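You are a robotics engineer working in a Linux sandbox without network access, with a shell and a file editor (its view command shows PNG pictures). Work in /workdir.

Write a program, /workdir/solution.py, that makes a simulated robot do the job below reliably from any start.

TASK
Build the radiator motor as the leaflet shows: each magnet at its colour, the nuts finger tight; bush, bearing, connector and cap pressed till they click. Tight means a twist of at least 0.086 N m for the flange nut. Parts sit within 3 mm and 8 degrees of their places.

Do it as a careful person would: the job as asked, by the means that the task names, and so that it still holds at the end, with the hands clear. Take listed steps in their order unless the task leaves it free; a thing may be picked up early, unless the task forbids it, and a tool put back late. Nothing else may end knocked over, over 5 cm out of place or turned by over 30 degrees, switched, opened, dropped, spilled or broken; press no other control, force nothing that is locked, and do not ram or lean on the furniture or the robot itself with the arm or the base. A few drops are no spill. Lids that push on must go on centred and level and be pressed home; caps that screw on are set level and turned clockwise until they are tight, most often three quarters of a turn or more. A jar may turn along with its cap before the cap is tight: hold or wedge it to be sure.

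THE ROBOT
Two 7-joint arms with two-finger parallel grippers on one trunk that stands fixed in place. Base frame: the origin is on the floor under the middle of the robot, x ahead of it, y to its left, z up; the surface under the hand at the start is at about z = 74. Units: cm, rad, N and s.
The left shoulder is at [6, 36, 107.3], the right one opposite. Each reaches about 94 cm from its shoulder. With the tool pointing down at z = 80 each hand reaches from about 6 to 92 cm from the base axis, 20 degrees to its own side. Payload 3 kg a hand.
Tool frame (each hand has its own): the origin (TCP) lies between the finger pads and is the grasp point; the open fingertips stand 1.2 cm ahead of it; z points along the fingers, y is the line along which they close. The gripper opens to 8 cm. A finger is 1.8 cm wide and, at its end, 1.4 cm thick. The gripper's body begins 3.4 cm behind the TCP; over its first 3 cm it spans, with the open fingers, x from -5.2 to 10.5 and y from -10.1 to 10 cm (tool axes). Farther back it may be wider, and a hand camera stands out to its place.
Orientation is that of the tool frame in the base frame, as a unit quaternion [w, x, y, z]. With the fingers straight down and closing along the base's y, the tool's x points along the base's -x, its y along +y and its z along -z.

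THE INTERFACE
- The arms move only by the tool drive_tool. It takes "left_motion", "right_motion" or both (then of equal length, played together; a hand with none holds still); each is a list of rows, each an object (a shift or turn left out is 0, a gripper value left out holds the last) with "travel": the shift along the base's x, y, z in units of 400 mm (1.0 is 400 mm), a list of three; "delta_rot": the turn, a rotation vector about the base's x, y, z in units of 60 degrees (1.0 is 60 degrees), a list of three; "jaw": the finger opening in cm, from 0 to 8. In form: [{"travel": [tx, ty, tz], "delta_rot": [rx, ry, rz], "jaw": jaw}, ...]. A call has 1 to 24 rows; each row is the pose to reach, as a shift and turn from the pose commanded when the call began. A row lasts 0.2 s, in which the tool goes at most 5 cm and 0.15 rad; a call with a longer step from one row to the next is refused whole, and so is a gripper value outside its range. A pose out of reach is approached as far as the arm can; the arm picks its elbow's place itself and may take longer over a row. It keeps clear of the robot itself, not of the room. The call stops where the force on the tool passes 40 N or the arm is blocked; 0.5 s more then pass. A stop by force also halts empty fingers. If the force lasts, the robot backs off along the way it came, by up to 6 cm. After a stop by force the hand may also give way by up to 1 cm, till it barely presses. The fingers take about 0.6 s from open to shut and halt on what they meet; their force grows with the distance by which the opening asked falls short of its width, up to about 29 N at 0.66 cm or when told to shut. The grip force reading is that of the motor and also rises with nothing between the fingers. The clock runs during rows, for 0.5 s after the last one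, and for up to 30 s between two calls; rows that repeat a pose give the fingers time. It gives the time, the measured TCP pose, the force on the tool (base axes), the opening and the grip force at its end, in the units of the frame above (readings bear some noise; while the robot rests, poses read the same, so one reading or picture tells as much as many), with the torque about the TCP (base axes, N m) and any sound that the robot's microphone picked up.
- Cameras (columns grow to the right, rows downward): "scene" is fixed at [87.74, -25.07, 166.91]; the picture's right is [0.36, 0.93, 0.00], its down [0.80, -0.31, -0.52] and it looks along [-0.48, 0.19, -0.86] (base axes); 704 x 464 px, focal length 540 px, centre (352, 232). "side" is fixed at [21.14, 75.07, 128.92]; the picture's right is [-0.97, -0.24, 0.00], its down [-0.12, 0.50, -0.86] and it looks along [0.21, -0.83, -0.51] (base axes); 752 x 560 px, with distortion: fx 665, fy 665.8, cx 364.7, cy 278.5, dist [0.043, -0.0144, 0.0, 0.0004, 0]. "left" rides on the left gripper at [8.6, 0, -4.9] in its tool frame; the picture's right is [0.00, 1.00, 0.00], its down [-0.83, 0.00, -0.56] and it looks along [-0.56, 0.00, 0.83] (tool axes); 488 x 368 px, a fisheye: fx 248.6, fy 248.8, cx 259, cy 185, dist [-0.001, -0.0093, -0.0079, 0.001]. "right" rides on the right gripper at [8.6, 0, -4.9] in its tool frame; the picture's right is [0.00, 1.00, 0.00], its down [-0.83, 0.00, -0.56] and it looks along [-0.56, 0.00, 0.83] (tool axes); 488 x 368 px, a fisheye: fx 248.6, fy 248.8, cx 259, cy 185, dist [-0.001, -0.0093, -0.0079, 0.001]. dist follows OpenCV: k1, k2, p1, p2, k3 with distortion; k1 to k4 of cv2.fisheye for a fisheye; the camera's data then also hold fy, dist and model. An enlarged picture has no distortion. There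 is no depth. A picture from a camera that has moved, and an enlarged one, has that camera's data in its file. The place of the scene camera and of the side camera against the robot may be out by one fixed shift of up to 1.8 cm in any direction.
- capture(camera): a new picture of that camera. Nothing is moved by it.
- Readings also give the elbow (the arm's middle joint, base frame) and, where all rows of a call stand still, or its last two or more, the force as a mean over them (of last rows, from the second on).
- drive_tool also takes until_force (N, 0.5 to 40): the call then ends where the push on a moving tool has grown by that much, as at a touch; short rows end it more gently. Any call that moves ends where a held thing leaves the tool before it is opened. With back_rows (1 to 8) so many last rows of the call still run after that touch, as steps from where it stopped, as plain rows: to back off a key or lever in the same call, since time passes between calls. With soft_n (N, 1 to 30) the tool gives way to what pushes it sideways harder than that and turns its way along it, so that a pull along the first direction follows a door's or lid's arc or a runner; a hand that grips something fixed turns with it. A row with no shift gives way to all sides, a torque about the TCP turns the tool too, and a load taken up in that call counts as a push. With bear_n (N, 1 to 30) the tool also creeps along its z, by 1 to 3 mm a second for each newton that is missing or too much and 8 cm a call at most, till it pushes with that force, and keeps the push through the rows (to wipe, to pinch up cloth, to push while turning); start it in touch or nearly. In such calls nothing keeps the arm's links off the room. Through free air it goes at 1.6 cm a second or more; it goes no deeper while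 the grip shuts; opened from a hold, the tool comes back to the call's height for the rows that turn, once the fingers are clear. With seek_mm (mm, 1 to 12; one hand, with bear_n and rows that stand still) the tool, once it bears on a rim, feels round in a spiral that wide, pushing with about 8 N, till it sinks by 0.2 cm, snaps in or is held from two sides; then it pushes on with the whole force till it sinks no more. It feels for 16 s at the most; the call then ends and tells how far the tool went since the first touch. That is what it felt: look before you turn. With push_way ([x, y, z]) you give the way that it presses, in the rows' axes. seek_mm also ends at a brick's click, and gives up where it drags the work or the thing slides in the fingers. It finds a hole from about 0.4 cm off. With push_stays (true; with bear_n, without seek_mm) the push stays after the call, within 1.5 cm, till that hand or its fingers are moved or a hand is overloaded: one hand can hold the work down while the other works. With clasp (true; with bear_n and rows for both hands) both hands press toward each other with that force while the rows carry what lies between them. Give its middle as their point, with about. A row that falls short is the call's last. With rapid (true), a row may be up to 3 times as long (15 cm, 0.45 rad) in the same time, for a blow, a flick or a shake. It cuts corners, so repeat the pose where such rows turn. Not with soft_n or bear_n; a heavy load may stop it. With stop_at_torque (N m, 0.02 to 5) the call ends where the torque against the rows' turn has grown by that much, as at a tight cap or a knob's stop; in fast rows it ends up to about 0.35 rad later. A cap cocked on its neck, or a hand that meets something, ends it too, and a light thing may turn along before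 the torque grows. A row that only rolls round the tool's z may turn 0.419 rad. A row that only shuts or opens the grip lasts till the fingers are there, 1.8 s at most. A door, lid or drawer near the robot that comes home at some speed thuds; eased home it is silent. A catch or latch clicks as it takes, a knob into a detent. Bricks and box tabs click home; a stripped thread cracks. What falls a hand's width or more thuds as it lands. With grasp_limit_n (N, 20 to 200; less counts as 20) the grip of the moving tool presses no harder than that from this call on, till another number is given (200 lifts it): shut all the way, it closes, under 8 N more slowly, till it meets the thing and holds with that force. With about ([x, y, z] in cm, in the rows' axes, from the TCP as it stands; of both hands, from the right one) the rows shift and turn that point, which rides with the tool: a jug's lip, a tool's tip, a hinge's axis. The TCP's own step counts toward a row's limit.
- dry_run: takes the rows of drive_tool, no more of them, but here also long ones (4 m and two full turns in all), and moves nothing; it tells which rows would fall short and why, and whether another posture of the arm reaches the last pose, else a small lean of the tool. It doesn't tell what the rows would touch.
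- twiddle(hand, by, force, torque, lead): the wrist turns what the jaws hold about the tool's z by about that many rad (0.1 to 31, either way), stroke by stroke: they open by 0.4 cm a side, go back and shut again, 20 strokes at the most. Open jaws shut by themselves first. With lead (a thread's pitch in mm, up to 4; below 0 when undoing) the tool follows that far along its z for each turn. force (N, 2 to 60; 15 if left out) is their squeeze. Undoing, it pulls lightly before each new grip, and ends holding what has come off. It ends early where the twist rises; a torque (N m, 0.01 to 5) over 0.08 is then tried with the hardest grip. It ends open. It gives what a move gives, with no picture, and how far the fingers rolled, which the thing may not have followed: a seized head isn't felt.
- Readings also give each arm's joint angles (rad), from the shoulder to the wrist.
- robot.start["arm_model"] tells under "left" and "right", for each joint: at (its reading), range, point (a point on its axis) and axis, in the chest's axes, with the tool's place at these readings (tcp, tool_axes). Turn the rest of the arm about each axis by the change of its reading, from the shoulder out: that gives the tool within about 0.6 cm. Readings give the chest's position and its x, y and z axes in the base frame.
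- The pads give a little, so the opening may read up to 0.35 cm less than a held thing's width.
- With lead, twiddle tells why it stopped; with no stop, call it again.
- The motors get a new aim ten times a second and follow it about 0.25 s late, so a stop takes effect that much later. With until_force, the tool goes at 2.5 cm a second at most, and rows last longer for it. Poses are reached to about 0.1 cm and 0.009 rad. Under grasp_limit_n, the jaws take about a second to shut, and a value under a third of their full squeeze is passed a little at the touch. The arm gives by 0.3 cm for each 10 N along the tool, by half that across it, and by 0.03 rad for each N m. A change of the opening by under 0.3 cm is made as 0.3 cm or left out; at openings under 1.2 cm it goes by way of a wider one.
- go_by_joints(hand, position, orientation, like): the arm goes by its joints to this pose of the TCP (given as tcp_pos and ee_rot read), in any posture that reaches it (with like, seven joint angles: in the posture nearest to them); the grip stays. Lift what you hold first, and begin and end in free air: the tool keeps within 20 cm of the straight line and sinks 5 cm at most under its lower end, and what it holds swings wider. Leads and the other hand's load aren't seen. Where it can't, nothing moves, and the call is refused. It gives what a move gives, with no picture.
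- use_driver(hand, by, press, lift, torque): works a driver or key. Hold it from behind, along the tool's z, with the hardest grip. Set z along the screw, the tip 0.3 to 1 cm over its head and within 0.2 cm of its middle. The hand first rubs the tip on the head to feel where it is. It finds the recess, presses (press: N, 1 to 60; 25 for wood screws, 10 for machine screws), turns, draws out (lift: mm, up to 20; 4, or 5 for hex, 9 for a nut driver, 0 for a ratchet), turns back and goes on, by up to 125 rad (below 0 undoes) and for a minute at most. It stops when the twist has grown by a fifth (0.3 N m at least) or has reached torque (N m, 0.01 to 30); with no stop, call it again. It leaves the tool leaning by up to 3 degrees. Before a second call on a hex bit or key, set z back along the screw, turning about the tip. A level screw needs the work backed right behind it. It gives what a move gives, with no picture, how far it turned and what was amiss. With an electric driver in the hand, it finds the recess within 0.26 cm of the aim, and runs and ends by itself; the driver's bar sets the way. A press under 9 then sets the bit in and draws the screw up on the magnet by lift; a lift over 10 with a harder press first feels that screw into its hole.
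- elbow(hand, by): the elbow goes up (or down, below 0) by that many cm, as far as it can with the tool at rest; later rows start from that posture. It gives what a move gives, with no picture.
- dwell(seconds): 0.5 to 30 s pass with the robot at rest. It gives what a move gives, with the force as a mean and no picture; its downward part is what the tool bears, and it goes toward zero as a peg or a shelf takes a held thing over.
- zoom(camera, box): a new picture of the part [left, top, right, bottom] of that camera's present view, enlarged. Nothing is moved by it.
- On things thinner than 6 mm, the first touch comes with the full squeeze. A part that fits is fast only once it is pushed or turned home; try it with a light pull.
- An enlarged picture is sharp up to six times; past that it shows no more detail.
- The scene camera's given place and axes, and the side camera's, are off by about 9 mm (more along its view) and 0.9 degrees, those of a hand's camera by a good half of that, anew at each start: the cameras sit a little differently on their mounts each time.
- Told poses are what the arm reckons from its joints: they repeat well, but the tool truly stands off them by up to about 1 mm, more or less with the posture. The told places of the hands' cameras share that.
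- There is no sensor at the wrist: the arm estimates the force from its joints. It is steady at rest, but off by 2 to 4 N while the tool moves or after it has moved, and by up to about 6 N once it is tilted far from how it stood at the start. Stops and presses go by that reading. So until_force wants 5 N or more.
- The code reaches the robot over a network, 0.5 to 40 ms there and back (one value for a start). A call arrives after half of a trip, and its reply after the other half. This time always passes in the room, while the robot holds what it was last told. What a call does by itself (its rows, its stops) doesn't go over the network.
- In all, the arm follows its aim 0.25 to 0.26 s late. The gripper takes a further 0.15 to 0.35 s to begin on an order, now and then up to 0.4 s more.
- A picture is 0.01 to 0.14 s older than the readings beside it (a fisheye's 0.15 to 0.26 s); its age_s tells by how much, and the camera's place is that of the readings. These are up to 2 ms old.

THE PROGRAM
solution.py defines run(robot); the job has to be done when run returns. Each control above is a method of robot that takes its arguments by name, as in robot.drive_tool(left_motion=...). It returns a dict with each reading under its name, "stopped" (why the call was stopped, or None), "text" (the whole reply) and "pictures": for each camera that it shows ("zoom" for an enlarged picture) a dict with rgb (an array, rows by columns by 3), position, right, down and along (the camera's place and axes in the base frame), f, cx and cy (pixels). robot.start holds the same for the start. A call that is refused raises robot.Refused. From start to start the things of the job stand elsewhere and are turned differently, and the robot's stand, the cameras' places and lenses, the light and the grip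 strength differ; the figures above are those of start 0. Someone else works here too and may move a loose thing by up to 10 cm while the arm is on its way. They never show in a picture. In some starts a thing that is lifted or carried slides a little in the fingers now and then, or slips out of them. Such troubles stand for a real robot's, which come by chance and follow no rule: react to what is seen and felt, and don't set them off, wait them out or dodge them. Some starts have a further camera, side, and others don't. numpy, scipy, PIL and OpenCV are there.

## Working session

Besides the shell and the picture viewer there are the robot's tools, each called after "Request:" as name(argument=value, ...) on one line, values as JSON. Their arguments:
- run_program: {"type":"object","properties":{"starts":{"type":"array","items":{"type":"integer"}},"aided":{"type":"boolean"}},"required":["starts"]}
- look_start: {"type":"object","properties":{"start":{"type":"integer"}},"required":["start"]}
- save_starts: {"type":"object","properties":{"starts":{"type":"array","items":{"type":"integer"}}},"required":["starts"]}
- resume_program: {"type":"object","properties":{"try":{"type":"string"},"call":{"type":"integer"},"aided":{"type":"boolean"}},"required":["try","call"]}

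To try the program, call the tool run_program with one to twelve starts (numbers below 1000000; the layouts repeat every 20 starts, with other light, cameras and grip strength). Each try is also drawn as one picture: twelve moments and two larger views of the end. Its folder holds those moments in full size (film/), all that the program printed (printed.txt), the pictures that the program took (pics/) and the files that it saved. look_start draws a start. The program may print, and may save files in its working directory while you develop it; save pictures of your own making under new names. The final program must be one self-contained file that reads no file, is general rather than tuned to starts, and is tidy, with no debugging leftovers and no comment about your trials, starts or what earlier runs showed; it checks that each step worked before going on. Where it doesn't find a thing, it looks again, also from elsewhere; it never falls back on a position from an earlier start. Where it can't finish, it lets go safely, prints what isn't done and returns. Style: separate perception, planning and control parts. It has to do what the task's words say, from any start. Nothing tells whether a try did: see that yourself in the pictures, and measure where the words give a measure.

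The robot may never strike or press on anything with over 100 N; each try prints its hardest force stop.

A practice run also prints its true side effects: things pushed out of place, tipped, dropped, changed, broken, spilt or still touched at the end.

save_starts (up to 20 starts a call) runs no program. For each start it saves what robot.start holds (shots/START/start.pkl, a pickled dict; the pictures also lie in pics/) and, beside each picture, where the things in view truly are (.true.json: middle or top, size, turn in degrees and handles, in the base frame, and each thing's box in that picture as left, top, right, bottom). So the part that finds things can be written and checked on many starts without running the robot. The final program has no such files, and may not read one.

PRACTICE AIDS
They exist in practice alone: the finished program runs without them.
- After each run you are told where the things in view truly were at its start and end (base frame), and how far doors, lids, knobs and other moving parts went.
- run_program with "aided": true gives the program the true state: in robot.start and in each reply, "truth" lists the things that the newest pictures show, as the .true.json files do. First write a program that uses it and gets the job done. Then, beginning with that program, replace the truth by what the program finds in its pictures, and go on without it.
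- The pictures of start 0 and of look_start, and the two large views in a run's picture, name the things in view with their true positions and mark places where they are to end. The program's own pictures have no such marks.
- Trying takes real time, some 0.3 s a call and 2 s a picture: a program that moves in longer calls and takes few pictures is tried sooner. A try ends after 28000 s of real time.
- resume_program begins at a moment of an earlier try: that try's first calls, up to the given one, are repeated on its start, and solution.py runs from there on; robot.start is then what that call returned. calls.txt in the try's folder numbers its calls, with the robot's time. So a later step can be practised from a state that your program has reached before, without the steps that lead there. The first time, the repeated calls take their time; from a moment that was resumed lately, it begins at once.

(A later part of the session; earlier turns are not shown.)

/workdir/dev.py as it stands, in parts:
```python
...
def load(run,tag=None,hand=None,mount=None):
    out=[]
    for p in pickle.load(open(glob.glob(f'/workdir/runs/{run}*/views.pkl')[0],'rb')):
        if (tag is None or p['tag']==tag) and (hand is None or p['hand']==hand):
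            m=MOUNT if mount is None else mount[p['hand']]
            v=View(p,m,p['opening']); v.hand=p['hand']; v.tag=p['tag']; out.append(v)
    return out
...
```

```bash
cd /workdir && cat src/e_plan.py src/g_arm.py
```

```text
# =============================================================================
# Planning: tool attitudes, paths, clearance and grasps
# =============================================================================

DOWN = np.diag([-1.0, 1.0, -1.0])
SHOULDER = vec(6, 36, 107.3)


def attitude(yaw, lean=0.0, roll=0.0):
    """The tool pointing down, turned by yaw; a positive lean lifts the camera's side."""
    return turn(yaw * Z) @ turn(lean * Y) @ turn(roll * X) @ DOWN


def easy_yaw(position, sign):
    """The yaw at which the last joint of the left (sign 1) or right (-1) arm is at mid range."""
    return heading(position - SHOULDER * (1, sign, 1)) - sign * 45 * DEG


def wrist_angles(T, sign):
    """Yaw, lean and roll of a tool pose, with the yaw unwound as the last joint has it."""
    R, middle = T[:3, :3] @ DOWN, easy_yaw(T[:3, 3], sign)
    return vec(middle + wrap(heading(R[:, 0]) - middle), np.arctan2(-R[2, 0], np.hypot(*R[:2, 0])),
               np.arctan2(R[2, 1], R[2, 2]))


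def straight_line(start, target, sign, step, turn_step=0.13, ease=True):
    a, b = wrist_angles(start, sign), wrist_angles(target, sign)
    shift = (target - start)[:3, 3]
    count = int(np.ceil(max(np.linalg.norm(shift) / step, np.linalg.norm(b - a) / turn_step, 1)))
    shares = list(np.arange(1, count + 1) / count)
    if ease and np.linalg.norm(shift) / count > 1:
        shares = [0.4 / count] + shares[:-1] + [1 - 0.35 / count, 1]
    return [pose(start[:3, 3] + s * shift, attitude(*(a + s * (b - a)))) for s in shares]


def viewpoint(point, distance, yaw, lean, dip=0.0):
    """The tool pose whose camera sees the point from that distance, dip above the picture's middle."""
    R = attitude(yaw, lean)
    sight = R @ turn(-(CAMERA_LEAN - dip) * Y) @ Z
    return pose(point - distance * sight - R @ MOUNT[:3, 3], R)


class Space:
    """Obstacles, and the room that they leave to a hand."""

    def __init__(self, bodies):
        self.bodies = [(shape, inverse(T), apply(T, shape.points), apply(T, shape.middle)) for shape, T in bodies]

    def gap(self, shape, T, limit):
        """The distance between the obstacles and a shape at T, if less than limit."""
        points, centre = apply(T, shape.points), apply(T, shape.middle)
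        for other, back, corners, middle in self.bodies:
            if np.linalg.norm(middle - centre) > other.radius + shape.radius + limit:
                continue
            near = points[np.linalg.norm(points - middle, axis=1) < other.radius + limit]
            if len(near):
                limit = min(limit, other.distance(apply(back, near)).min())
            near = corners[np.linalg.norm(corners - centre, axis=1) < shape.radius + limit]
            if len(near):
                limit = min(limit, shape.distance(apply(inverse(T), near)).min())
        return limit

    def room(self, tool, opening, limit=0.6):
        """The gap at the fingers, or that at the hand's body less a margin, whichever is smaller."""
        return self.gap(fingers(opening), tool, self.gap(HAND, tool, limit + 0.4) - 0.4)


class Grip:
    """A way to hold a part: the tool's pose in the part's frame and the width between the pads."""

    def __init__(self, tool, width):
        self.tool, self.width = tool, width
        self.opened = max(width + 0.8, 1.4)


def grips_from_above(height, width, angles, centre=(0, 0)):
    """Grips along the part's axis with the fingertips at that height above its base."""
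    return [Grip(pose((*centre, height + TIP), attitude(a)), width) for a in angles]


ROUND = np.arange(24) * 15 * DEG
HALVES = vec(0, np.pi)
GRIPS = {
    "bush": grips_from_above(0.57, 2.0, ROUND),
    "magnet": grips_from_above(2.25, 0.6, HALVES + np.pi / 2, (-0.04, 0)),
    "armature": grips_from_above(4.25, 2.73, ROUND),
    "plate": [grip for a in (0, np.pi / 2, -np.pi / 2)
              for grip in grips_from_above(0.95, 0.43, HALVES + a + np.pi / 2, 4.83 * bearing(a)[:2])],
    "brush": grips_from_above(0.6, 0.88, HALVES),
    "spacer": grips_from_above(0.17, 1.7, ROUND),
    "bearing": grips_from_above(0.2, 2.6, ROUND),
    "shield": grips_from_above(0.5, 3.22, ROUND),
    "nut": grips_from_above(0.27, 1.21, np.arange(6) * 60 * DEG),
    "cap": grips_from_above(0.2, 4.0, ROUND),
    "connector": grips_from_above(1.5, 1.95, HALVES),
}
SYMMETRY = {"plate": [0], "shield": [0], "magnet": [0], "brush": HALVES, "connector": HALVES}
REVERSIBLE = ("bush", "spacer", "bearing", "magnet")
LET_GO = {"magnet": 1.15}  # how far over its seat a part leaves the fingers


def pinches(thing):
    """Other ways to hold a part, in its frame: the closing axis, the width and the points that the pads may touch."""
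    low, high = thing.shape.points.min(0), thing.shape.points.max(0)
    steps = np.linspace(0.1, 0.9, 7)
    if thing.kind in ("brush", "connector"):
        for k, axis in enumerate((X, Y, Z)):
            shares = np.array([np.insert(pair, k, 0.5) for pair in itertools.product(steps, steps)])
            yield axis, (high - low)[k], low + shares * (high - low)
    elif thing.kind == "magnet":
        yield Y, 5.48, vec(-0.62, 0, 0) + np.linspace(0.6, 2.28, 13)[:, None] * Z
        yield Z, 2.88, np.array([(x, y, 1.44) for x in (-0.2, 0, 0.2) for y in steps - 0.5])
    elif thing.kind in ("bush", "spacer", "bearing", "nut", "cap"):
        across = np.cross(Z, thing.pose[2, :3])
        line = np.linspace(0.05, 0.95, 9)[:, None] * high[2] * Z
        for axis in [unit(across)] if np.linalg.norm(across) > 0.2 else map(bearing, ROUND[:12:2]):
            yield axis, 2 * high[0], line


def strain(tool, sign):
    """How far towards its end stop the last joint is turned, from 0 to about 1."""
    return abs(wrist_angles(tool, sign)[0] - easy_yaw(tool[:3, 3], sign)) / (160 * DEG)


def ranked(options):
    """The options that have a merit, best first, from tuples that begin with it."""
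    return sorted((option for option in options if option[0] is not None), key=lambda option: -option[0])


def depth_below(R, points):
    """How far points reach below their origin when turned by R."""
    return -(points @ R[2]).min()


class Planner:
    """Chooses grips and places for one arm, with the bench as it stands but for one thing."""

    def __init__(self, bench, thing, sign):
        self.bench, self.thing, self.sign = bench, thing, sign
        self.space, self.ground = Space(bench.bodies(thing)), Space(bench.ground())

    def merit(self, tool, opening):
        """How good a pose is for the hand to work at; None if it cannot."""
        if strain(tool, self.sign) > 0.93 or self.ground.room(tool, opening, 0.1) < 0.07:
            return None
        room = 0.6
        for back in (0, 1.2, 3.5):
            room = self.space.room(tool @ pose(-back * Z), opening, room)
            if room < 0.03:
                return None
        return room - 0.3 * strain(tool, self.sign) ** 2

    def seatings(self, seats, grip):
        """(merit, pose in the housing's frame) for the ways in which the part may take one of the seats."""
        kind = self.thing.kind
        poses = [seat @ spin(a) for seat in seats for a in SYMMETRY.get(kind, ROUND)]
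        lift = pose(LET_GO.get(kind, 0) * Z)
        return ranked((self.merit(self.bench.housing @ T @ lift @ grip.tool, grip.width + 0.5), T) for T in poses)

    def direct_grips(self, seats):
        """(merit, grip) for the grips that both take the part as it lies and bring it to a seat."""
        options, seatings = [], None
        for grip in GRIPS[self.thing.kind]:
            merit = self.merit(self.thing.pose @ grip.tool, grip.opened)
            if merit is not None:
                if seatings is None or self.thing.kind in SYMMETRY:
                    seatings = self.seatings(seats, grip)
                if seatings:
                    options.append((merit + 0.5 * seatings[0][0], grip))
        return ranked(options)

    def tipping_grips(self):
        """(merit, grip, lean and TCP height at letting go) for standing the part up, or at least moving it."""
        thing = self.thing
        floor = apply(thing.pose, thing.shape.points)[:, 2].min()
        floor = min(self.bench.level(thing.middle), floor + 0.1)
        options = []
        for (axis, width, touch), side in itertools.product(pinches(thing), (1, -1)):
            closing, touch = side * thing.pose[:3, :3] @ axis, apply(thing.pose, touch)
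            if abs(closing[2]) > 0.37:
                continue
            tips = fingers(width + 0.8).points
            leans = [(lean, R, max(depth_below(R, tips) + 0.13, depth_below(R, HAND.points) + 0.55))
                     for lean in np.arange(-40, 61, 4) * DEG for R in [attitude(0, lean)]]
            for lean, offset, rise in itertools.product(np.arange(-32, 49, 8) * DEG, (-0.6, -0.3, 0, 0.3, 0.6), (0, 0.3)):
                level = attitude(heading(closing) - np.pi / 2)
                R = turn(lean * closing) @ turn_between(level[:, 1], closing) @ level
                lowest = floor + max(depth_below(R, tips) + 0.13, depth_below(R, HAND.points) + 0.55)
                tcp = touch.mean(0) + offset * R[:, 0] - 0.3 * R[:, 2]
                tool = pose(tcp + R[:, 2] * (max(lowest - tcp[2], 0) + rise) / R[2, 2], R)
                on_pad = apply(inverse(tool), touch)
                inset = np.min([0.9 - np.abs(on_pad[:, 0]), TIP - on_pad[:, 2], on_pad[:, 2] + 0.55], axis=0)
                cover = np.clip(inset / 0.3, 0, 1).mean()
                if cover > 0.12 and inset.max() > 0.22:
                    merit, *release = self.release(inverse(tool) @ thing.pose, leans)
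                    if merit is not None:
                        options.append((merit + 3 * min(cover, 0.6) - 0.3 * lean ** 2,
                                        Grip(inverse(thing.pose) @ tool, width), *release))
        for grip in GRIPS[thing.kind]:
            options.append((2.0, grip, 0.0, grip.tool[2, 3] + 0.05))
        checked = []
        for merit, grip, *release in ranked(options):
            room = self.merit(thing.pose @ grip.tool, grip.opened)
            if room is not None:
                checked.append((merit + room, grip, *release))
                if len(checked) == 40:
                    break
        return ranked(checked)

    def release(self, inside, leans):
        """(merit, lean, TCP height) for letting go of the part so that it comes to rest as upright as can be."""
        points, options = apply(inside, self.thing.shape.points), []
        for lean, R, lowest in leans:
            tilt = angle_between(R @ inside[:3, 2], Z)
            if self.thing.kind in REVERSIBLE:
                tilt = min(tilt, np.pi - tilt)
            quarters = round(tilt / (np.pi / 2))
            left = abs(tilt - quarters * np.pi / 2) / (13 * DEG if self.thing.kind == "magnet" else 24 * DEG)
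            if left < 1:
                resting = depth_below(R, points) + 0.05
                drop = max(lowest - resting, 0)
                options.append((-10 * quarters - left ** 2 - (drop / 0.5) ** 2 - 0.3 * lean ** 2, lean, resting + drop))
        return (ranked(options) or [(None,)])[0]

    def free_spots(self):
        """Places on the mat on this arm's side, roomiest first."""
        housing = self.bench.housing
        post = Shape([ring(0, 0.3, 0.1, 4)], spacing=0.5)
        spots = [apply(housing, (x, self.sign * y, 0)) for x in np.arange(-13, 5, 2.0) for y in np.arange(4, 32, 2.0)]
        return ranked((self.space.gap(post, pose(spot), 6.5) - 0.03 * flat_distance(spot, self.thing.middle), spot)
                      for spot in spots)

    def set_downs(self, grip, lean, height):
        """Tool poses at which to let go of the part on the mat, good ones first."""
        yaw = wrist_angles(self.thing.pose @ grip.tool, self.sign)[0]
        middle = apply(inverse(grip.tool), self.thing.shape.middle)
        for _, spot in self.free_spots()[:40:3]:
            options = []
            for angle in ROUND[::2]:
                R = attitude(yaw + angle, lean)
                tool = pose(spot - (R @ middle) * (1, 1, 0) + height * Z, R)
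                merit = self.merit(tool, grip.opened + 0.6)
                if merit is not None and self.space.gap(self.thing.shape, tool @ inverse(grip.tool), 1) >= 1:
                    options.append((merit + 0.15 * R[0, 2], tool))
            yield from (tool for _, tool in ranked(options)[:4])


def route(start, target, sign, opening, space, floor):
    """Waypoints up, across at least at height floor, and down, that keep clear of the obstacles."""
    for height, pull in ((0, 0), (0, 8), (6, 8), (12, 12), (20, 14)):
        z = max(floor + height, min(start[2, 3], target[2, 3]))
        over = [shifted(T, max(z - T[2, 3], 0) * Z) for T in (start, target)]
        if pull:
            over[1:1] = [shifted(T, -pull * X * (T[0, 3] > 45)) for T in over]
        legs = [T for a, b in zip(over, over[1:]) for T in straight_line(a, b, sign, 2.5, 0.25, ease=False)]
        if all(space.room(T, opening) >= 0.5 for T in legs):
            return over + [target]
    return None


# =============================================================================
# Control: one arm
# =============================================================================

class Trouble(Exception):
    """A step did not work out."""


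class Link:
    """The robot's controls, keeping the newest readings."""

    def __init__(self, robot):
        self.robot, self.readings = robot, robot.start
        self.clicks = 0

    def call(self, control, **arguments):
        try:
            reply = getattr(self.robot, control)(**arguments)
        except self.robot.Refused as refusal:
            raise Trouble(f"{control} was refused: {refusal}") from refusal
        if "left_tcp_pos" in reply:
            self.readings = reply
            self.clicks += "click" in reply["text"]
        return reply


class Arm:
    """Moves one hand and takes pictures with its camera."""

    def __init__(self, link, side):
        self.link, self.side = link, side
        self.sign = 1 if side == "left" else -1
        self.lens = link.readings["pictures"].get(side) or link.call("capture", camera=side)["pictures"][side]
        self.mount = MOUNT
        self.offset = np.zeros(3)  # from the told TCP to the one that the camera's told place implies
        self.bias = np.zeros(3)  # from this arm's reckoning to the frame shared by both arms

    def read(self, name):
        return self.link.readings[f"{self.side}_{name}"]

    @property
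    def tool(self):
        w, x, y, z = self.read("ee_rot")
        return pose(self.read("tcp_pos") + self.offset + self.bias, Rotation.from_quat([x, y, z, w]).as_matrix())

    @property
    def opening(self):
        return self.read("opening")

    @property
    def force(self):
        return np.array(self.read("force"))

    def rows(self, poses, start, jaw=None):
        rows = [{"travel": ((T - start)[:3, 3] / 40).tolist(),
                 "delta_rot": (turn_of(T[:3, :3] @ start[:3, :3].T) / (60 * DEG)).tolist()} for T in poses]
        return {f"{self.side}_motion": rows if jaw is None else [dict(row, jaw=float(jaw)) for row in rows]}

    def follow(self, poses, jaw=None, **options):
        """Drives through the poses, one to a row; returns why it was stopped, if it was."""
        start = self.tool
        for first in range(0, len(poses), 24):
            chunk = poses[first:first + 24]
            stopped = self.link.call("drive_tool", **self.rows(chunk, start, jaw), **options)["stopped"]
            if stopped:
                return stopped
            start = chunk[-1]
        return None

    def move(self, *targets, jaw=None, step=4.5):
        """Goes through free air along straight legs and comes to rest at the last target."""
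        poses = []
        for start, target in zip((self.tool,) + targets, targets):
            if not np.allclose(start, target, atol=1e-3):
                poses += straight_line(start, target, self.sign, step)
        stopped = self.follow(poses + [targets[-1]], jaw)
        if stopped:
            raise Trouble(f"the {self.side} arm was stopped: {stopped}")
        if self.error(targets[-1])[0] > 0.25:
            self.follow(straight_line(self.tool, targets[-1], self.sign, 1.0), until_force=10)
        distance, angle = self.error(targets[-1])
        if distance > 1.0 or angle > 0.1:
            raise Trouble(f"the {self.side} arm fell short by {distance:.1f} cm and {angle:.2f} rad")

    def error(self, target):
        return (np.linalg.norm((target - self.tool)[:3, 3]),
                np.linalg.norm(turn_of(target[:3, :3] @ self.tool[:3, :3].T)))

    def settle(self, target, tolerance=0.035, tries=4):
        """Works off what is left between the tool and a target close by."""
        for k in range(tries):
            shift = (target - self.tool)[:3, 3]
            twist = turn_of(target[:3, :3] @ self.tool[:3, :3].T)
            if np.hypot(*shift[:2]) < tolerance and abs(shift[2]) < 2 * tolerance and np.linalg.norm(twist) < 0.007:
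                break
            self.follow([nudged(self.tool, np.r_[shift, twist] * (0.8 if k else 1.0))])

    def creep(self, shift, speed=1.5, force=8):
        """Moves slowly by shift until something resists; returns whether the whole way was made."""
        start, length = self.tool, np.linalg.norm(shift)
        count = int(np.ceil(length / (0.2 * speed))) or 1
        stopped = self.follow([shifted(start, shift * (k + 1) / count) for k in range(count)], until_force=force)
        return not stopped and (self.tool - start)[:3, 3] @ unit(shift) > length - 0.2

    def grip(self, opening):
        self.follow([self.tool] * 2, jaw=opening)
        return self.opening

    def reaches(self, *targets):
        """Whether the arm could go through these poses from where it stands."""
        poses = []
        for start, target in zip((self.tool,) + targets, targets):
            poses += straight_line(start, target, self.sign, 60, 1.5, ease=False)
        return "fall short" not in self.link.call("dry_run", **self.rows(poses[:24], self.tool))["text"]

    def look(self, point, half):
        """An enlarged picture that reaches half (cm) to all sides of a point."""
        local = apply(inverse(self.tool @ self.mount), point)
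        angle = angle_between(local, Z)
        middle = vec(self.lens["cx"], self.lens["cy"]) + self.lens["f"] * angle * unit(local[:2])
        height, width = self.lens["rgb"].shape[:2]
        reach = np.clip(self.lens["f"] * np.arctan(half / np.linalg.norm(local)), 30, height / 2)
        middle = np.clip(middle, 12, (width - 12, height - 12))
        box = np.clip(np.r_[middle - reach, middle + reach], 0, (width, height, width, height))
        picture = self.link.call("zoom", camera=self.side, box=box.tolist())["pictures"]["zoom"]
        view = View(picture, self.mount, self.opening, self.bias)
        self.offset += 0.6 * (view.tool - self.tool)[:3, 3]
        return view
```

```bash
cd /workdir && cat src/h_job.py dbg.py e3.py x.py dev.py vv.py
```

```text
# =============================================================================
# Control: handling parts
# =============================================================================

def at_rest(shape, T, bench):
    """The pose that a part let go at T falls into."""
    up = max(np.r_[T[:3, :3].T, -T[:3, :3].T], key=lambda axis: axis[2])
    R = turn_between(up, Z) @ T[:3, :3]
    middle = apply(T, shape.middle)
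    return pose((*(middle - R @ shape.middle)[:2], bench.level(middle) + depth_below(R, shape.points)), R)


class Hold:
    """A part in a hand, with its pose in the tool frame."""

    def __init__(self, arm, thing, grip):
        self.arm, self.thing, self.grip = arm, thing, grip
        self.inside = inverse(grip.tool)

    @property
    def pose(self):
        return self.arm.tool @ self.inside

    def tool_for(self, T):
        return T @ inverse(self.inside)


class Handler:
    """Takes, carries and offers up parts."""

    def __init__(self, link):
        self.link = link
        self.arms = [Arm(link, "left"), Arm(link, "right")]
        self.bench = None

    @property
    def cruise(self):
        """The TCP's height for crossing the bench."""
        return self.bench.housing[2, 3] + 12

    def travel(self, arm, target, jaw=None, hang=0.0):
        waypoints = route(arm.tool, target, arm.sign, max(arm.opening, jaw or 0), Space(self.bench.bodies()),
                          self.cruise + hang)
        if waypoints is None:
            raise Trouble("there is no free way for the hand")
        arm.move(*waypoints, jaw=jaw)

    def refit(self, views, thing):
        level = self.bench.level(thing.middle)
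        if thing.tilt < 4 * DEG and abs(thing.pose[2, 3] - level) < 0.3:
            flat = pose((*thing.pose[:2, 3], level), turn_between(thing.pose[:3, 2], Z) @ thing.pose[:3, :3])
            thing.pose, thing.match = fit(views, thing.shape, flat, (1, 1, 0.05), (0, 0, 0.3))
        else:
            thing.pose, thing.match = fit(views, thing.shape, thing.pose, (1, 1, 0.15), (0.1, 0.1, 0.3))

    def inspect(self, arm, thing, yaw):
        R = attitude(yaw)
        above = pose(thing.middle - R @ MOUNT[:3, 3], R)
        above[2, 3] = self.cruise + max(thing.shape.radius - 3, 0)
        self.travel(arm, above, jaw=5)
        views = [arm.look(thing.middle, thing.shape.radius + 2)]
        guess = search(views[0], thing.shape, [nudged(thing.pose,vec(0,0,0,0,0,a*DEG)) for a in (-6, 0, 6)], 1.5, keep=1)[0][1]
        thing.pose = guess
        self.refit(views, thing)
        note("top", show(thing.pose), round(thing.match, 2))
        return views

    def take(self, arm, thing, grip, views):
        self.travel(arm, thing.pose @ grip.tool @ pose(-3.5 * Z), jaw=max(grip.opened, min(2 * thing.shape.radius, 4)))
        views.append(arm.look(thing.middle, thing.shape.radius + 0.7))
        self.refit(views, thing)
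        note("two", show(thing.pose), round(thing.match, 2))
        tool = thing.pose @ grip.tool
        clear = min(TIP - apply(inverse(grip.tool), thing.shape.points)[:, 2].min() + 0.4, 3)
        arm.move(tool @ pose(-clear * Z), jaw=grip.opened)
        arm.settle(tool @ pose(-clear * Z), 0.06, 2)
        ok = arm.creep((tool - arm.tool)[:3, 3], 2.5)
        arm.settle(tool, 0.05, 2)
        note("at grasp", ok, (inverse(tool) @ arm.tool)[:3, 3], arm.force, wrist_angles(tool, arm.sign) / DEG)
        hold = Hold(arm, thing, grip)
        hold.inside = inverse(arm.tool) @ thing.pose
        arm.grip(0)
        note("shut", arm.opening, arm.read("grasp_force"), arm.force)
        self.bench.loose.remove(thing)
        return hold

    def fetch(self, arm, thing, seats):
        for _ in range(3):
            planner = Planner(self.bench, thing, arm.sign)
            d = planner.direct_grips(seats)
            views = self.inspect(arm, thing, wrist_angles(thing.pose @ d[0][1].tool, arm.sign)[0] if d else 0)
            for _, grip in planner.direct_grips(seats)[:4]:
                if arm.reaches(thing.pose @ grip.tool):
                    return self.take(arm, thing, grip, views)
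            self.stand_up(arm, thing, planner, views)
        raise Trouble("no grip")

    def stand_up(self, arm, thing, planner, views):
        for merit, grip, lean, height in planner.tipping_grips()[:12]:
            if not arm.reaches(thing.pose @ grip.tool):
                continue
            for tool in itertools.islice(planner.set_downs(grip, lean, height), 8):
                if arm.reaches(thing.pose @ grip.tool, tool):
                    note("stand up", merit, lean / DEG, height, tool[:3, 3], wrist_angles(tool, arm.sign) / DEG)
                    hold = self.take(arm, thing, grip, views)
                    self.travel(arm, shifted(tool, 1.0 * Z), hang=1)
                    self.see_held(hold)
                    arm.creep((tool - arm.tool)[:3, 3], 1.5, 6)
                    T = hold.pose
                    arm.grip(grip.opened + 0.6)
                    arm.move(arm.tool @ pose(-3.5 * Z))
                    arm.look(T[:3, 3], 4)
                    if T[2, 2] < -0.5 and thing.kind in REVERSIBLE:
                        T = T @ pose(2 * thing.shape.middle[2] * Z, turn(np.pi * X))
                    thing.pose = at_rest(thing.shape, T, self.bench)
                    self.bench.loose.append(thing)
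                    return
        raise Trouble("no way to stand it up")

    def see_held(self, hold, others=()):
        arm, shape = hold.arm, hold.thing.shape
        view = arm.look(apply(hold.pose, shape.middle), shape.radius + 0.6)
        T, match = fit([view], shape, view.tool @ hold.inside, (0.08, 0.1, 0.06), (0.03, 0.05, 0.03), 0.12,
                       others, view.tool[:3, :3], 0.01)
        note("held", show(inverse(view.tool) @ T @ inverse(hold.inside)), (inverse(view.tool) @ T - hold.inside)[:3, 3], round(match, 2))
        hold.inside = inverse(view.tool) @ T
        return view

    def see_motor(self, arm, hold=None):
        view = arm.look(apply(self.bench.housing, 4 * Z), 9)
        others = [(hold.thing.shape, view.tool @ hold.inside)] if hold else []
        T, match = fit([view], self.bench.motor(), self.bench.housing, (0.15, 0.15, 0.1), (0.005, 0.005, 0.01), 0.12, others, play=0.005)
        note("motor", show(T), round(match, 2), (view.tool - arm.tool)[:3, 3])
        return arm.tool @ inverse(view.tool) @ T

    def offer(self, hold, seats, height):
        """Brings the held part to that height over its seat; returns the tool's pose when seated."""
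        arm, bench = hold.arm, self.bench
        hang = max(hold.grip.tool[2, 3] - TIP, 0)
        seat = Planner(bench, hold.thing, arm.sign).seatings(seats, hold.grip)[0][1]
        self.travel(arm, hold.tool_for(shifted(bench.housing @ seat, (height + 0.6) * Z)), hang=hang)
        self.see_held(hold, bench.bodies())
        housing = self.see_motor(arm, hold)
        tool = hold.tool_for(housing @ seat)
        arm.settle(shifted(tool, (height + 0.2) * Z))
        note("offered", show(arm.tool @ inverse(tool))[3:], (arm.tool - tool)[:3, 3])
        return tool, seat


# ---- development hooks ----
import pickle as _pk, time as _tm
np.set_printoptions(suppress=True, linewidth=220, precision=2)
_VIEWS = []
_look, _call = Arm.look, Link.call
def _look2(self, point, half):
    v = _look(self, point, half)
    import sys
    v.number = len(_VIEWS)
    _VIEWS.append(dict(v._picture, rgb=cv2.imencode('.png',v._picture['rgb'])[1], truth=Link.last.get('truth'), hand=self.side, tag=sys._getframe(1).f_code.co_name, opening=self.opening, mount=self.mount, bias=self.bias.copy(), point=np.array(point), call=Link.count))
    with open('views.pks', 'ab') as f: _pk.dump(_VIEWS[-1], f)
    return v
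Link.count = 0
def _call2(self, control, **a):
    r = _call(self, control, **a); Link.count += 1; Link.last = r
    with open('replies.txt', 'a') as f:
        f.write(f"#{Link.count} {control} { {k: (v if 'motion' not in k else (len(v), np.round(np.array(v[-1]['travel'])*40,2).tolist(), v[-1].get('jaw'))) for k, v in a.items()} }\n{r['text']}\n")
    return r
_vinit = View.__init__
def _vinit2(self, picture, *a, **k): _vinit(self, picture, *a, **k); self._picture = picture
View.__init__ = _vinit2
Arm.look, Link.call = _look2, _call2
def show(T): return np.r_[T[:3,3],turn_of(T[:3,:3])/DEG].round(2)
def note(*a): print(f'[{Link.count} v{len(_VIEWS)-1}]', *a)
def extra(r): return [l for l in r['text'].split('\n') if not l.startswith(('left_','right_','chest','t:')) and 'joints allow' not in l]
ML=np.array([[-0.00455, -0.82475, -0.56548, 8.29022], [0.99994, -0.00941, 0.00567, -0.25005], [-0.01, -0.56542, 0.82474, -4.1241], [0.0, 0.0, 0.0, 1.0]])
MR=np.array([[-0.00513, -0.8284, -0.56011, 8.24409], [0.99999, -0.00396, -0.0033, 0.03727], [0.00051, -0.56012, 0.82841, -4.93148], [0.0, 0.0, 0.0, 1.0]])
def setup(robot):
    h=Handler(Link(robot)); L,R=h.arms; L.mount,R.mount=ML,MR; L.bias=vec(0.0,0.19,0.11)
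    b=h.bench=Bench(pose((52.135,-1.845,75.0)),pose((68,-0.8,74),turn(-2*DEG*Z)))
    def add(name,kind,x,y,z,yaw=0,R=None):
        t=Thing(kind,pose((x,y,z+0.1),turn(yaw*DEG*Z)@(np.eye(3) if R is None else R))); t.name=name; b.loose.append(t); N[name]=t
    add('bush','bush',37.6,-40.8,74); add('spacer','spacer',31.3,-32.4,74); add('bearing','bearing',63.8,-29,74.9)
    add('b1','brush',57.2,-32.5,74.9,-75); add('b2','brush',63.6,-17.1,74.9,-68); add('b3','brush',53.6,-22.2,74.9,164)
    add('n1','nut',39.1,-18,74.9,0); add('n2','nut',30.8,-19.7,74,0); add('n3','nut',33,-27.7,74); add('n4','nut',33.3,-44.1,74)
    add('cap','cap',43.05,-47.6,74); add('armature','armature',33.7,-7,74); add('plate','plate',55.6,13.47,74.9,0); add('shield','shield',59.67,30.04,74.9,26)
    add('conn','connector',33,-14.45,74.7,0,turn(-90*DEG*X)@turn(90*DEG*Z))
    add('r2','magnet',0,0,0); T=np.array([[-0.115, -0.97, -0.216, 33.318], [0.026, -0.22, 0.975, 12.439], [-0.993, 0.106, 0.0, 74.316], [0.0, 0.0, 0.0, 1.0]]); N['r2'].pose=pose(T[:3,3],Rotation.from_matrix(T[:3,:3]).as_matrix())
    add('b4','brush',0,0,0); N['b4'].pose=pose((34.4,-0.4,75.15),turn(177*DEG*Z)@turn(38*DEG*Y))@pose((0,0,-.55))
    add('stand','stand',56.2,-17.7,74.9)
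    for n,x,y,z,a in (('r1',43.3,31.3,74.9,77),('u1',40.6,22.5,74.9,-90),('u2',31.9,20,74,-147)):
        p=vec(x,y,0)+0.38*bearing(a*DEG); add(n,'magnet',p[0],p[1],z,a)
    return h,L,R,b
N={}
def down(arm,tool,force=6,speed=1.0,extra_depth=0.1):
    ok=arm.creep(((tool-arm.tool)[2,3]-extra_depth)*Z,speed,force); note('down',ok,(arm.tool-tool)[:3,3],arm.force,arm.opening,(arm.link.readings['stopped'] or '')[:60],heard(arm))
    return ok
def press(arm,n,rows=8,**o):
    s=arm.follow([arm.tool]*rows,bear_n=n,**o); note('press',n,s,arm.tool[:3,3],arm.force,arm.opening,heard(arm))
def check(h,arm,kind,seat,up=5,tw=(.05,.05,.05)):
    b=h.bench
    arm.move(shifted(arm.tool,up*Z)); v=arm.look(apply(b.housing@seat,SHAPES[kind].middle),SHAPES[kind].radius+1.5)
    T,m=fit([v],SHAPES[kind],b.housing@seat,(.2,.2,.2),tw,0.2,b.bodies()); note('CHECK',kind,show(inverse(b.housing@seat)@T),round(m,2))
    b.built.append(Thing(kind,seat))
def mseat(a): return spin(a*DEG)@pose((MAGNET_CENTRE,0,LEDGE))
def have(b,*names):
    for n in names:
        t=N[n]; b.loose.remove(t); b.built.append(Thing(t.kind,SEAT[n]))
def bseat(a): return spin(a*DEG)@pose((2.55,0,4.68))
def nseat(k): return pose(STUDS[k]+6.23*Z)
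SEAT=dict(bush=pose(FLOOR*Z),r1=mseat(90),u1=mseat(0),u2=mseat(180),r2=mseat(-90),armature=pose(FLOOR*Z),plate=pose(RIM*Z),b1=bseat(0),b2=bseat(90),b3=bseat(180),b4=bseat(-90),spacer=pose(5.8*Z),bearing=pose(6.42*Z),shield=pose(5.98*Z),n1=nseat(0),n2=nseat(1),n3=nseat(2),n4=nseat(3),cap=pose(6.8*Z),conn=pose((-6.255,0,4.7)))
def heard(arm): return [l for l in extra(arm.link.readings) if not l.startswith(('stops so','stopped in row'))]
import pickle
def park(arm): return pose((42,arm.sign*42,104),attitude(0))
def downview(x,y,z): return viewpoint(vec(x,y,75),z-75,0,26*DEG,CAMERA_LEAN-26*DEG)
def overview(arm):
    arm.move(downview(50,0,116)); return arm.look(vec(50,0,75),30)
def calib(arm,rough):
    H=rough[:3,3]+3*Z; views=[]
    for yaw,lean,d in ((0,34,26),(-45,5,22),(45,-5,22),(135,5,22)):
        arm.move(viewpoint(H,d,-arm.sign*yaw*DEG,lean*DEG)); views.append(arm.look(H,8.5))
    arm.mount,T,m=calibrate(views,rough); note(arm.side,show(T),np.round(m,2)); return T
def tile(h,arm,x,y):
    T=downview(x,y,108); sp=Space(h.bench.bodies())
    while sp.room(T,8)<0.6: T=shifted(T,2*Z)
    h.travel(arm,T); return arm.look(vec(x,y,75),17)
def top(h,arm,p,yaw):
    R=attitude(yaw); T=pose(p+4.2*R[:,0]-R@MOUNT[:3,3],R); T[2,3]=h.cruise+(2 if p[2]>77 else 0); return T
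def run(robot):
    h=Handler(Link(robot)); L,R=h.arms
    for a in (R,L): a.move(pose((*a.tool[:2,3],106),a.tool[:3,:3]),park(a))
    v=overview(L); g=v.rgb.mean(2); r=int(4*v.scale(vec(50,0,78)))
    d=cv2.blur(g,(2*r,2*r))/cv2.blur(g,(5*r,5*r)); P=v.on_level(np.stack(np.meshgrid(np.arange(488),np.arange(488)),-1),77)
    d[(abs(P[...,0]-50)>8)|(abs(P[...,1])>13)]=9; c=P.reshape(-1,3)[d.argmin()]
    rough=search(v,SHAPES['housing'],[pose((c[0],c[1],74.9),turn(a*DEG*Z)) for a in range(-12,13,3)],2.5,keep=1,grain=.1)[0][1]
    TL=calib(L,rough); L.move(shifted(L.tool,8*Z),park(L)); overview(R); TR=calib(R,rough); R.move(shifted(R.tool,8*Z),park(R))
    L.bias=(TR-TL)[:3,3]; H=pose(TR[:3,3],turn(heading(TL[:3,0]+TR[:3,0])*Z))
    b=h.bench=Bench(H,H@pose((13,0,-.9))); pickle.dump((L.mount,R.mount,L.bias,H),open('cal.pkl','wb'))
    things={}
    for arm,tiles in ((L,((38,38),(63,38),(63,8),(38,8))),(R,((38,-20),(67,-20),(67,-47),(38,-47)))):
        for x,y in tiles:
            tile(h,arm,x,y)
            for t in Link.last['truth']:
                if not any(flat_distance(t['centre'],k)<0.5 for k in things): things[tuple(t['centre'])]=t
        h.travel(arm,park(arm))
    pickle.dump(list(things.values()),open('things.pkl','wb')); note(len(things))
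    things=[t for t in things.values() if 'shell' not in t['name'] and max(t['size'])<14]
    for t in things:
        if 'armature' in t['name']: b.loose.append(Thing('armature',pose(vec(*t['centre'])-3.5*Z)))
    sp=Space(b.bodies()); rng=np.random.default_rng(int(H[0,3]*100))
    for arm in (L,R):
        for t in sorted([t for t in things if (t['centre'][1]>H[1,3]+3)==(arm is L)],key=lambda t:t['centre'][1]):
            p=vec(*t['centre']); big=max(t['size'])>7
            for yaw in rng.permutation(np.arange(-60,61,20))*DEG-arm.sign*.4:
                A=top(h,arm,p,yaw); B=pose((p[0],p[1],t['foot_top_z'][1]+4.2),attitude(yaw))
                if min(sp.room(A,4),sp.room(B,4))>=0.6:
                    try: h.travel(arm,A,jaw=4); arm.look(p,8.5 if big else 6.5); h.travel(arm,B); arm.look(p,np.linalg.norm(t['size'])/2+1.2)
                    except Trouble as e: note(t['name'],e)
                    break
        h.travel(arm,park(arm))
import glob,pickle,time,sys,os
_src=''.join(open(f).read() for f in sorted(glob.glob('/workdir/src/*.py')))
exec(compile(_src,'ALL','exec'))
from mont import mont
np.set_printoptions(suppress=True,linewidth=200,precision=3)
def load(run,tag=None,hand=None,mount=None):
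    out=[]
    for p in pickle.load(open(glob.glob(f'/workdir/runs/{run}*/views.pkl')[0],'rb')):
        if (tag is None or p['tag']==tag) and (hand is None or p['hand']==hand):
            m=MOUNT if mount is None else mount[p['hand']]
            v=View(p,m,p['opening']); v.hand=p['hand']; v.tag=p['tag']; out.append(v)
    return out
def draw(view,items,others=(),k=1,gain=None,flip=True):
    g=gain or min(2.5,230/np.percentile(view.rgb,97))
    im=np.clip(view.rgb[...,::-1]*g,0,255).astype(np.uint8)
    im=cv2.resize(im,None,fx=k,fy=k,interpolation=cv2.INTER_CUBIC)
    for (shape,T),c in zip(items,[(0,255,0),(255,0,255),(255,255,0),(0,0,255)]*9):
        _,px,_=visible_edges(shape,T,view,others)
        for p in px: cv2.circle(im,tuple(np.round(((p+.5)*k-.5)*16).astype(int)),14,c,-1,cv2.LINE_AA,4)
    return np.ascontiguousarray(im[::-1,::-1]) if flip else im
def profile_map(views,T,rs,zs,angles=None):
    a=np.arange(90)*4*DEG if angles is None else angles
    M=np.zeros((len(zs),len(rs)))
    for v in views:
        for i,z in enumerate(zs):
            P=np.stack([rs[:,None]*np.cos(a),rs[:,None]*np.sin(a),z+0*rs[:,None]*a],-1)
            Q=P+0.01*np.stack([-np.sin(a),np.cos(a),0*a],-1)
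            p=v.project(apply(T,P)); n=unit((v.project(apply(T,Q))-p)[...,::-1]*(1,-1))
            gx,gy=(sample(g,p) for g in v.slopes)
            e=edge_strength(gx,gy,n[...,:1],n[...,1:])[1]
            M[i]+=(e/(e+.06)).mean(1)
    return M/len(views)
def peaks(M,rs,zs,n=12):
    pk=np.argwhere((M==ndimage.maximum_filter(M,(9,3))))
    pk=sorted(pk,key=lambda p:-M[p[0],p[1]])[:n]
    return [(round(float(rs[j]),2),round(float(zs[i]),2),round(float(M[i,j]),2)) for i,j in pk]
def topview(v,T,z,half,res):
    g=np.arange(half,-half,-res)-res/2
    Xg,Yg=np.meshgrid(g,g,indexing='ij')
    im=sample(v.rgb,v.project(apply(T,np.stack([Xg,Yg,0*Xg+z],-1))))
    return np.clip(im[...,::-1]*min(2.5,230/np.percentile(v.rgb,97)),0,255).astype(np.uint8)
def tune(views,build,params,Ts,free=None,mounts=None,slack=0.1,iters=4,pose_spread=(1,1,1,.02,.02,.3),others=()):
    """Fit shape params (dict), poses Ts (dict keyed by view.key) and optionally mounts (dict by hand)."""
    names=list(free if free is not None else params); params=dict(params); keys=list(Ts); hs=list(mounts or [])
    n=len(names)+6*len(keys)+6*len(hs)
    for it in range(iters):
        stage=max(0.02,slack/2**it)
        S=build(**params); D=[build(**{**params,k:params[k]+1e-4}) for k in names]
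        R,O,W,SC=[],[],[],[]
        for v in views:
            if mounts: v.set_mount(mounts[v.hand])
            T=Ts[v.key]; eye=apply(inverse(T),v.eye)
            pts,px,nr=visible_edges(S,T,v,others)
            allp,_=S.edges(eye); idx=[int(np.argmin(((allp-p)**2).sum(1))) for p in pts]
            J=np.zeros((len(pts),n))
            for j,d in enumerate(D):
                q=d.edges(eye)[0]
                if len(q)!=len(allp):
                    from scipy.spatial import cKDTree
                    dd,ii=cKDTree(q).query(pts); q=np.where(dd[:,None]<1e-3,q[ii],pts)
                else: q=q[idx]
                J[:,j]=((v.project(apply(T,q))-px)*nr).sum(1)/1e-4
            for j in range(6):
                e=np.eye(6)[j]*1e-4
                J[:,len(names)+6*keys.index(v.key)+j]=((v.project(apply(nudged(T,e),pts))-px)*nr).sum(1)/1e-4
                if mounts: J[:,len(names)+6*len(keys)+6*hs.index(v.hand)+j]=((v.pixels(apply(inverse(v.tool@nudged(mounts[v.hand],e))@T,pts))-px)*nr).sum(1)/1e-4
            sc=v.scale(T[:3,3]); o,s=edge_candidates(v,px,nr,int(max(4,2*stage*sc)))
            R.append(J);O.append(o);W.append(s);SC.append(np.full(len(pts),sc))
        R,O,W,SC=map(np.concatenate,(R,O,W,SC))
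        prior=np.diag(1/np.square(np.r_[[0.1]*len(names),list(pose_spread)*len(keys),[.5,.5,.5,.01,.01,.01]*len(hs)]))
        step=np.zeros(n)
        for width in np.geomspace(stage,stage/3,10):
            sg=np.maximum(width*SC,.9); gap=O-(R@step)[:,None]; w=W*np.exp(-.5*(gap/sg[:,None])**2); t=w.sum(1)
            aim=(w*O).sum(1)/(t+1e-9); A=R*(t/(t+.2)/(2*sg)**2)[:,None]
            step=np.linalg.solve(A.T@R+prior,A.T@aim)
        for j,k in enumerate(names): params[k]+=step[j]
        for j,k in enumerate(keys): Ts[k]=nudged(Ts[k],step[len(names)+6*j:][:6])
        for j,h in enumerate(hs): mounts[h]=nudged(mounts[h],step[len(names)+6*len(keys)+6*j:][:6])
    for v in views:
        if mounts: v.set_mount(mounts[v.hand])
    return {k:round(float(x),3) for k,x in params.items()}
def show(T): return np.r_[T[:3,3],turn_of(T[:3,:3])/DEG].round(2)
def loadv(run):
    out=[]
    with open(glob.glob(f'/workdir/runs/{run}*/views.pks')[0],'rb') as f:
        while True:
            try: p=pickle.load(f)
            except EOFError: break
            if p['rgb'].ndim<3: p['rgb']=cv2.imdecode(p['rgb'],1)
            v=View(p,p['mount'],p['opening'],p['bias']); v.hand=p['hand']; v.tag=p['tag']; v.point=p['point']; v.call=p['call']; v.truth=p.get('truth'); out.append(v)
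    return out
import sys
from dev import *
run=sys.argv[1]; V=loadv(run); idx=[i for a in sys.argv[4:] for i in (range(int(a.split('-')[0]),int(a.split('-')[1])+1) if '-' in a else [int(a)])] or range(len(V))
ims=[]
for i in idx:
    if i>=len(V): continue
    im=draw(V[i],[]); cv2.putText(im,f'{i} {V[i].tag}',(5,28),0,1,(0,255,255),2); ims.append(im)
mont(ims,int(sys.argv[2]),size=int(sys.argv[3]))
```

```bash
cd /workdir && ls runs | tail -30 && cat mont.py truth.py && python3 - <<'E'
import pickle,json
s=pickle.load(open('shots/0/start.pkl','rb'))
print(s.keys())
print(json.dumps(s['arm_model'],indent=0,default=str)[:3500].replace('\n',' '))
E
for r in 21 23 28; do echo == $r; cat runs/016_start$r/printed.txt | head -30; done
```

```text
002_start0
003_start0
004_start0
005_start3
006_start0
006_start1
006_start2
006_start3
006_start4
006_start5
007_start0
008_start0
009_start0
010_start0
011_start0
012_start0
013_start0
014_start0
015_start0
016_start20
016_start21
016_start22
016_start23
016_start24
016_start25
016_start26
016_start27
016_start28
016_start29
import sys,cv2,numpy as np
def mont(files,cols,out='pics/v.png',size=None,flip=False):
    ims=[cv2.imread(f) if isinstance(f,str) else f for f in files]
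    if flip: ims=[i[::-1,::-1] for i in ims]
    if size: ims=[cv2.resize(i,(size,int(i.shape[0]*size/i.shape[1])),interpolation=cv2.INTER_AREA) for i in ims]
    h=max(i.shape[0] for i in ims);w=max(i.shape[1] for i in ims)
    rows=-(-len(ims)//cols);o=np.zeros((h*rows,w*cols,3),np.uint8)
    for k,i in enumerate(ims): o[k//cols*h:k//cols*h+i.shape[0],k%cols*w:k%cols*w+i.shape[1]]=i
    cv2.imwrite(out,o)
if __name__=='__main__':
    a=sys.argv[1:]; flip='-f' in a; a=[x for x in a if x!='-f']
    mont(a[3:],int(a[1]),a[0],int(a[2]) or None,flip)
import json,glob
def truth(s):
    T={}
    for f in glob.glob(f'/workdir/shots/{s%20}/pics/*.true.json'):
        for t in json.load(open(f))['things']:
            T[(t['name'],tuple(t['centre']))]=t
    return [t for k,t in sorted(T.items())]
dict_keys(['stopped', 'text', 't', 'left_tcp_pos', 'left_ee_rot', 'left_force', 'left_moment', 'left_opening', 'left_grasp_force', 'left_joint angles', 'left_elbow', 'right_tcp_pos', 'right_ee_rot', 'right_force', 'right_moment', 'right_opening', 'right_grasp_force', 'right_joint angles', 'right_elbow', 'chest position', 'chest axes', 'pictures', 'arm_model'])
{ "left": { "at": [ 0.30875, 0.25883, 0.07837, 1.75772, -0.02251, 1.12469, 0.39357 ], "range": [ [ -2.86234, 2.86234 ], [ -1.72788, 1.72788 ], [ -2.86234, 2.86234 ], [ 0.10472, 3.03687 ], [ -2.86234, 2.86234 ], [ -0.57596, 3.12414 ], [ -3.64774, 2.07694 ] ], "point": [ [ 6.0, 36.0, 0.0 ], [ 6.0, 36.0, 0.0 ], [ 13.71, 33.54, 30.55 ], [ 21.08, 30.51, 28.44 ], [ 56.43, 16.0, 19.36 ], [ 56.43, 16.0, 19.36 ], [ 64.57, 12.62, 8.67 ] ], "axis": [ [ 0.0, 0.0, -1.0 ], [ 0.3039, 0.9527, 0.0 ], [ -0.2438, 0.0778, -0.9667 ], [ 0.3751, 0.9268, -0.0201 ], [ -0.8334, 0.3467, 0.4304 ], [ 0.3842, 0.9233, 0.0003 ], [ -0.0013, 0.0002, 1.0 ] ], "slides":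 [ false, false, false, false, false, false, false ], "tcp": [ 64.59, 12.62, -1.33 ], "tool_axes": [ [ -1.0, 0.0008, -0.0013 ], [ 0.0008, 1.0, -0.0002 ], [ 0.0013, -0.0002, -1.0 ] ] }, "right": { "at": [ -0.15691, -0.37699, 0.03421, 2.61799, 0.01658, 0.90024, -0.13526 ], "range": [ [ -2.86234, 2.86234 ], [ -1.72788, 1.72788 ], [ -2.86234, 2.86234 ], [ 0.10472, 3.03687 ], [ -2.86234, 2.86234 ], [ -0.57596, 3.12414 ], [ -3.64774, 2.07694 ] ], "point": [ [ 6.0, -36.0, 0.0 ], [ 6.0, -36.0, 0.0 ], [ -5.49, -34.18, 29.38 ], [ 2.13, -35.1, 32.42 ], [ 37.04, -39.71, 15.02 ], [ 37.04, -39.71, 15.02 ], [ 45.76, -40.89, 4.33 ] ], "axis": [ [ 0.0, 0.0, 1.0 ], [ 0.1562, 0.9877, 0.0 ], [ -0.3635, 0.0575, 0.9298 ], [ 0.1247, 0.9921, -0.0126 ], [ 0.7765, -0.1055, -0.6213 ], [ 0.1349, 0.9909, 0.0004 ], [ 0.0003, 0.0004, -1.0 ] ], "slides": [ false, false, false, false, false, false, false ], "tcp": [ 45.77, -40.89, -5.67 ], "tool_axes": [ [ -1.0, 0.0002, -0.0003 ], [ 0.0002, 1.0, 0.0004 ], [ 0.0003, 0.0004, -1.0 ] ] } }
== 21
[12 v4] left [47.12 -1.97 74.78 -0.04  0.03  0.01] [0.72 0.74 0.73 0.71]
[24 v9] right [47.1  -2.04 75.07  0.02 -0.04 -0.  ] [0.75 0.77 0.76 0.74]
[44 v17] 16
[77 v31] nylon spacer the right arm fell short by 1.6 cm and 0.00 rad
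Traceback (most recent call last):
  File "solution.py", line 1331, in run
    h.travel(arm,park(arm))
    ~~~~~~~~^^^^^^^^^^^^^^^
  File "solution.py", line 1118, in travel
    arm.move(*waypoints, jaw=jaw)
    ~~~~~~~~^^^^^^^^^^^^^^^^^^^^^
  File "solution.py", line 1020, in move
    raise Trouble(f"the {self.side} arm was stopped: {stopped}")
<run_path>.Trouble: the right arm was stopped: stopped in row 12 (right hand): the arm was blocked; the commanded pose is now the measured one
== 23
[12 v4] left [47.02  3.02 74.79  0.04  0.07 -0.04] [0.7  0.74 0.72 0.7 ]
[24 v9] right [47.22  2.98 74.93  0.06  0.02 -0.14] [0.76 0.77 0.77 0.75]
[44 v17] 16
[56 v22] blue field magnet the left arm fell short by 3.6 cm and 0.01 rad
[107 v46] carbon brush the right arm fell short by 4.0 cm and 0.07 rad
Traceback (most recent call last):
  File "solution.py", line 1331, in run
    h.travel(arm,park(arm))
    ~~~~~~~~^^^^^^^^^^^^^^^
  File "solution.py", line 1118, in travel
    arm.move(*waypoints, jaw=jaw)
    ~~~~~~~~^^^^^^^^^^^^^^^^^^^^^
  File "solution.py", line 1020, in move
    raise Trouble(f"the {self.side} arm was stopped: {stopped}")
<run_path>.Trouble: the right arm was stopped: stopped in row 9 (right hand): the arm was blocked (forearm on something outside); the commanded pose is now the measured one
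== 28
[12 v4] left [47.24  3.05 74.89 -0.05 -0.07  0.82] [0.23 0.21 0.22 0.21]
[24 v9] right [47.06  3.11 74.99 -0.02  0.11 -0.28] [0.65 0.69 0.69 0.7 ]
[44 v17] 16
[61 v24] blue field magnet the left arm fell short by 7.2 cm and 0.03 rad
[76 v30] carbon brush the right arm fell short by 2.8 cm and 0.00 rad
[78 v30] nylon spacer the right arm fell short by 3.4 cm and 0.00 rad
[80 v30] bronze bush the right arm fell short by 21.6 cm and 0.70 rad
```

```bash
cd /workdir && grep -n -A3 "dry_run" runs/01[0-5]*/replies.txt | cut -c1-420 | head -40
```

```text
runs/012_start0/replies.txt:28:#5 dry_run {'left_motion': (3, [-8.53, -0.19, -8.56], None)}
runs/012_start0/replies.txt-29-left hand would fall short: row 3 (row 3: joint 7 at its end (1 is at the shoulder); short by 0.4 cm and 0.454 rad; another posture of the arm reaches the last pose)
runs/012_start0/replies.txt:30:#6 dry_run {'left_motion': (2, [-8.52, -0.21, -10.0], None)}
runs/012_start0/replies.txt-31-every row is in reach
runs/012_start0/replies.txt:32:#7 dry_run {'left_motion': (3, [-7.97, 1.28, -10.0], None)}
runs/012_start0/replies.txt-33-every row is in reach
runs/012_start0/replies.txt-34-#8 drive_tool {'left_motion': (18, [-8.55, -0.21, -6.5], 6.28)}
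runs/012_start0/replies.txt-35-t: 103.9
--
runs/012_start0/replies.txt:319:#25 dry_run {'left_motion': (2, [-8.23, -0.26, -8.54], None)}
runs/012_start0/replies.txt-320-every row is in reach
runs/012_start0/replies.txt-321-#26 drive_tool {'left_motion': (24, [-8.24, -0.27, -4.17], 4.0)}
runs/012_start0/replies.txt-322-t: 127.8
--
runs/012_start0/replies.txt:608:#44 dry_run {'left_motion': (1, [-8.83, 0.0, -9.44], None)}
runs/012_start0/replies.txt-609-every row is in reach
runs/012_start0/replies.txt-610-#45 drive_tool {'left_motion': (15, [-8.84, -0.01, -5.94], 4.0)}
runs/012_start0/replies.txt-611-t: 152.0
--
runs/012_start0/replies.txt:918:#64 dry_run {'left_motion': (1, [-9.09, 0.84, -11.0], None)}
runs/012_start0/replies.txt-919-every row is in reach
runs/012_start0/replies.txt:920:#65 dry_run {'left_motion': (2, [-2.67, 0.96, -9.98], None)}
runs/012_start0/replies.txt-921-every row is in reach
runs/012_start0/replies.txt-922-#66 drive_tool {'left_motion': (16, [-9.56, 0.76, -7.54], 6.28)}
runs/012_start0/replies.txt-923-t: 177.1
--
runs/012_start0/replies.txt:1193:#82 dry_run {'left_motion': (2, [-7.33, -0.93, -8.56], None)}
runs/012_start0/replies.txt-1194-every row is in reach
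runs/012_start0/replies.txt-1195-#83 drive_tool {'left_motion': (24, [-7.28, -0.93, -1.04], 4.0)}
runs/012_start0/replies.txt-1196-t: 200.1
--
runs/012_start0/replies.txt:1495:#101 dry_run {'right_motion': (1, [-8.5, -0.02, -9.25], None)}
runs/012_start0/replies.txt-1496-every row is in reach
runs/012_start0/replies.txt-1497-#102 drive_tool {'right_motion': (16, [-8.49, -0.03, -5.75], 4.0)}
runs/012_start0/replies.txt-1498-t: 229.1
--
runs/012_start0/replies.txt:1864:#123 dry_run {'left_motion': (2, [-2.59, 0.22, -14.23], None)}
runs/012_start0/replies.txt-1865-every row is in reach
runs/012_start0/replies.txt-1866-#124 drive_tool {'left_motion': (18, [-2.6, 0.21, -10.73], 4.0)}
runs/012_start0/replies.txt-1867-t: 259.2
```

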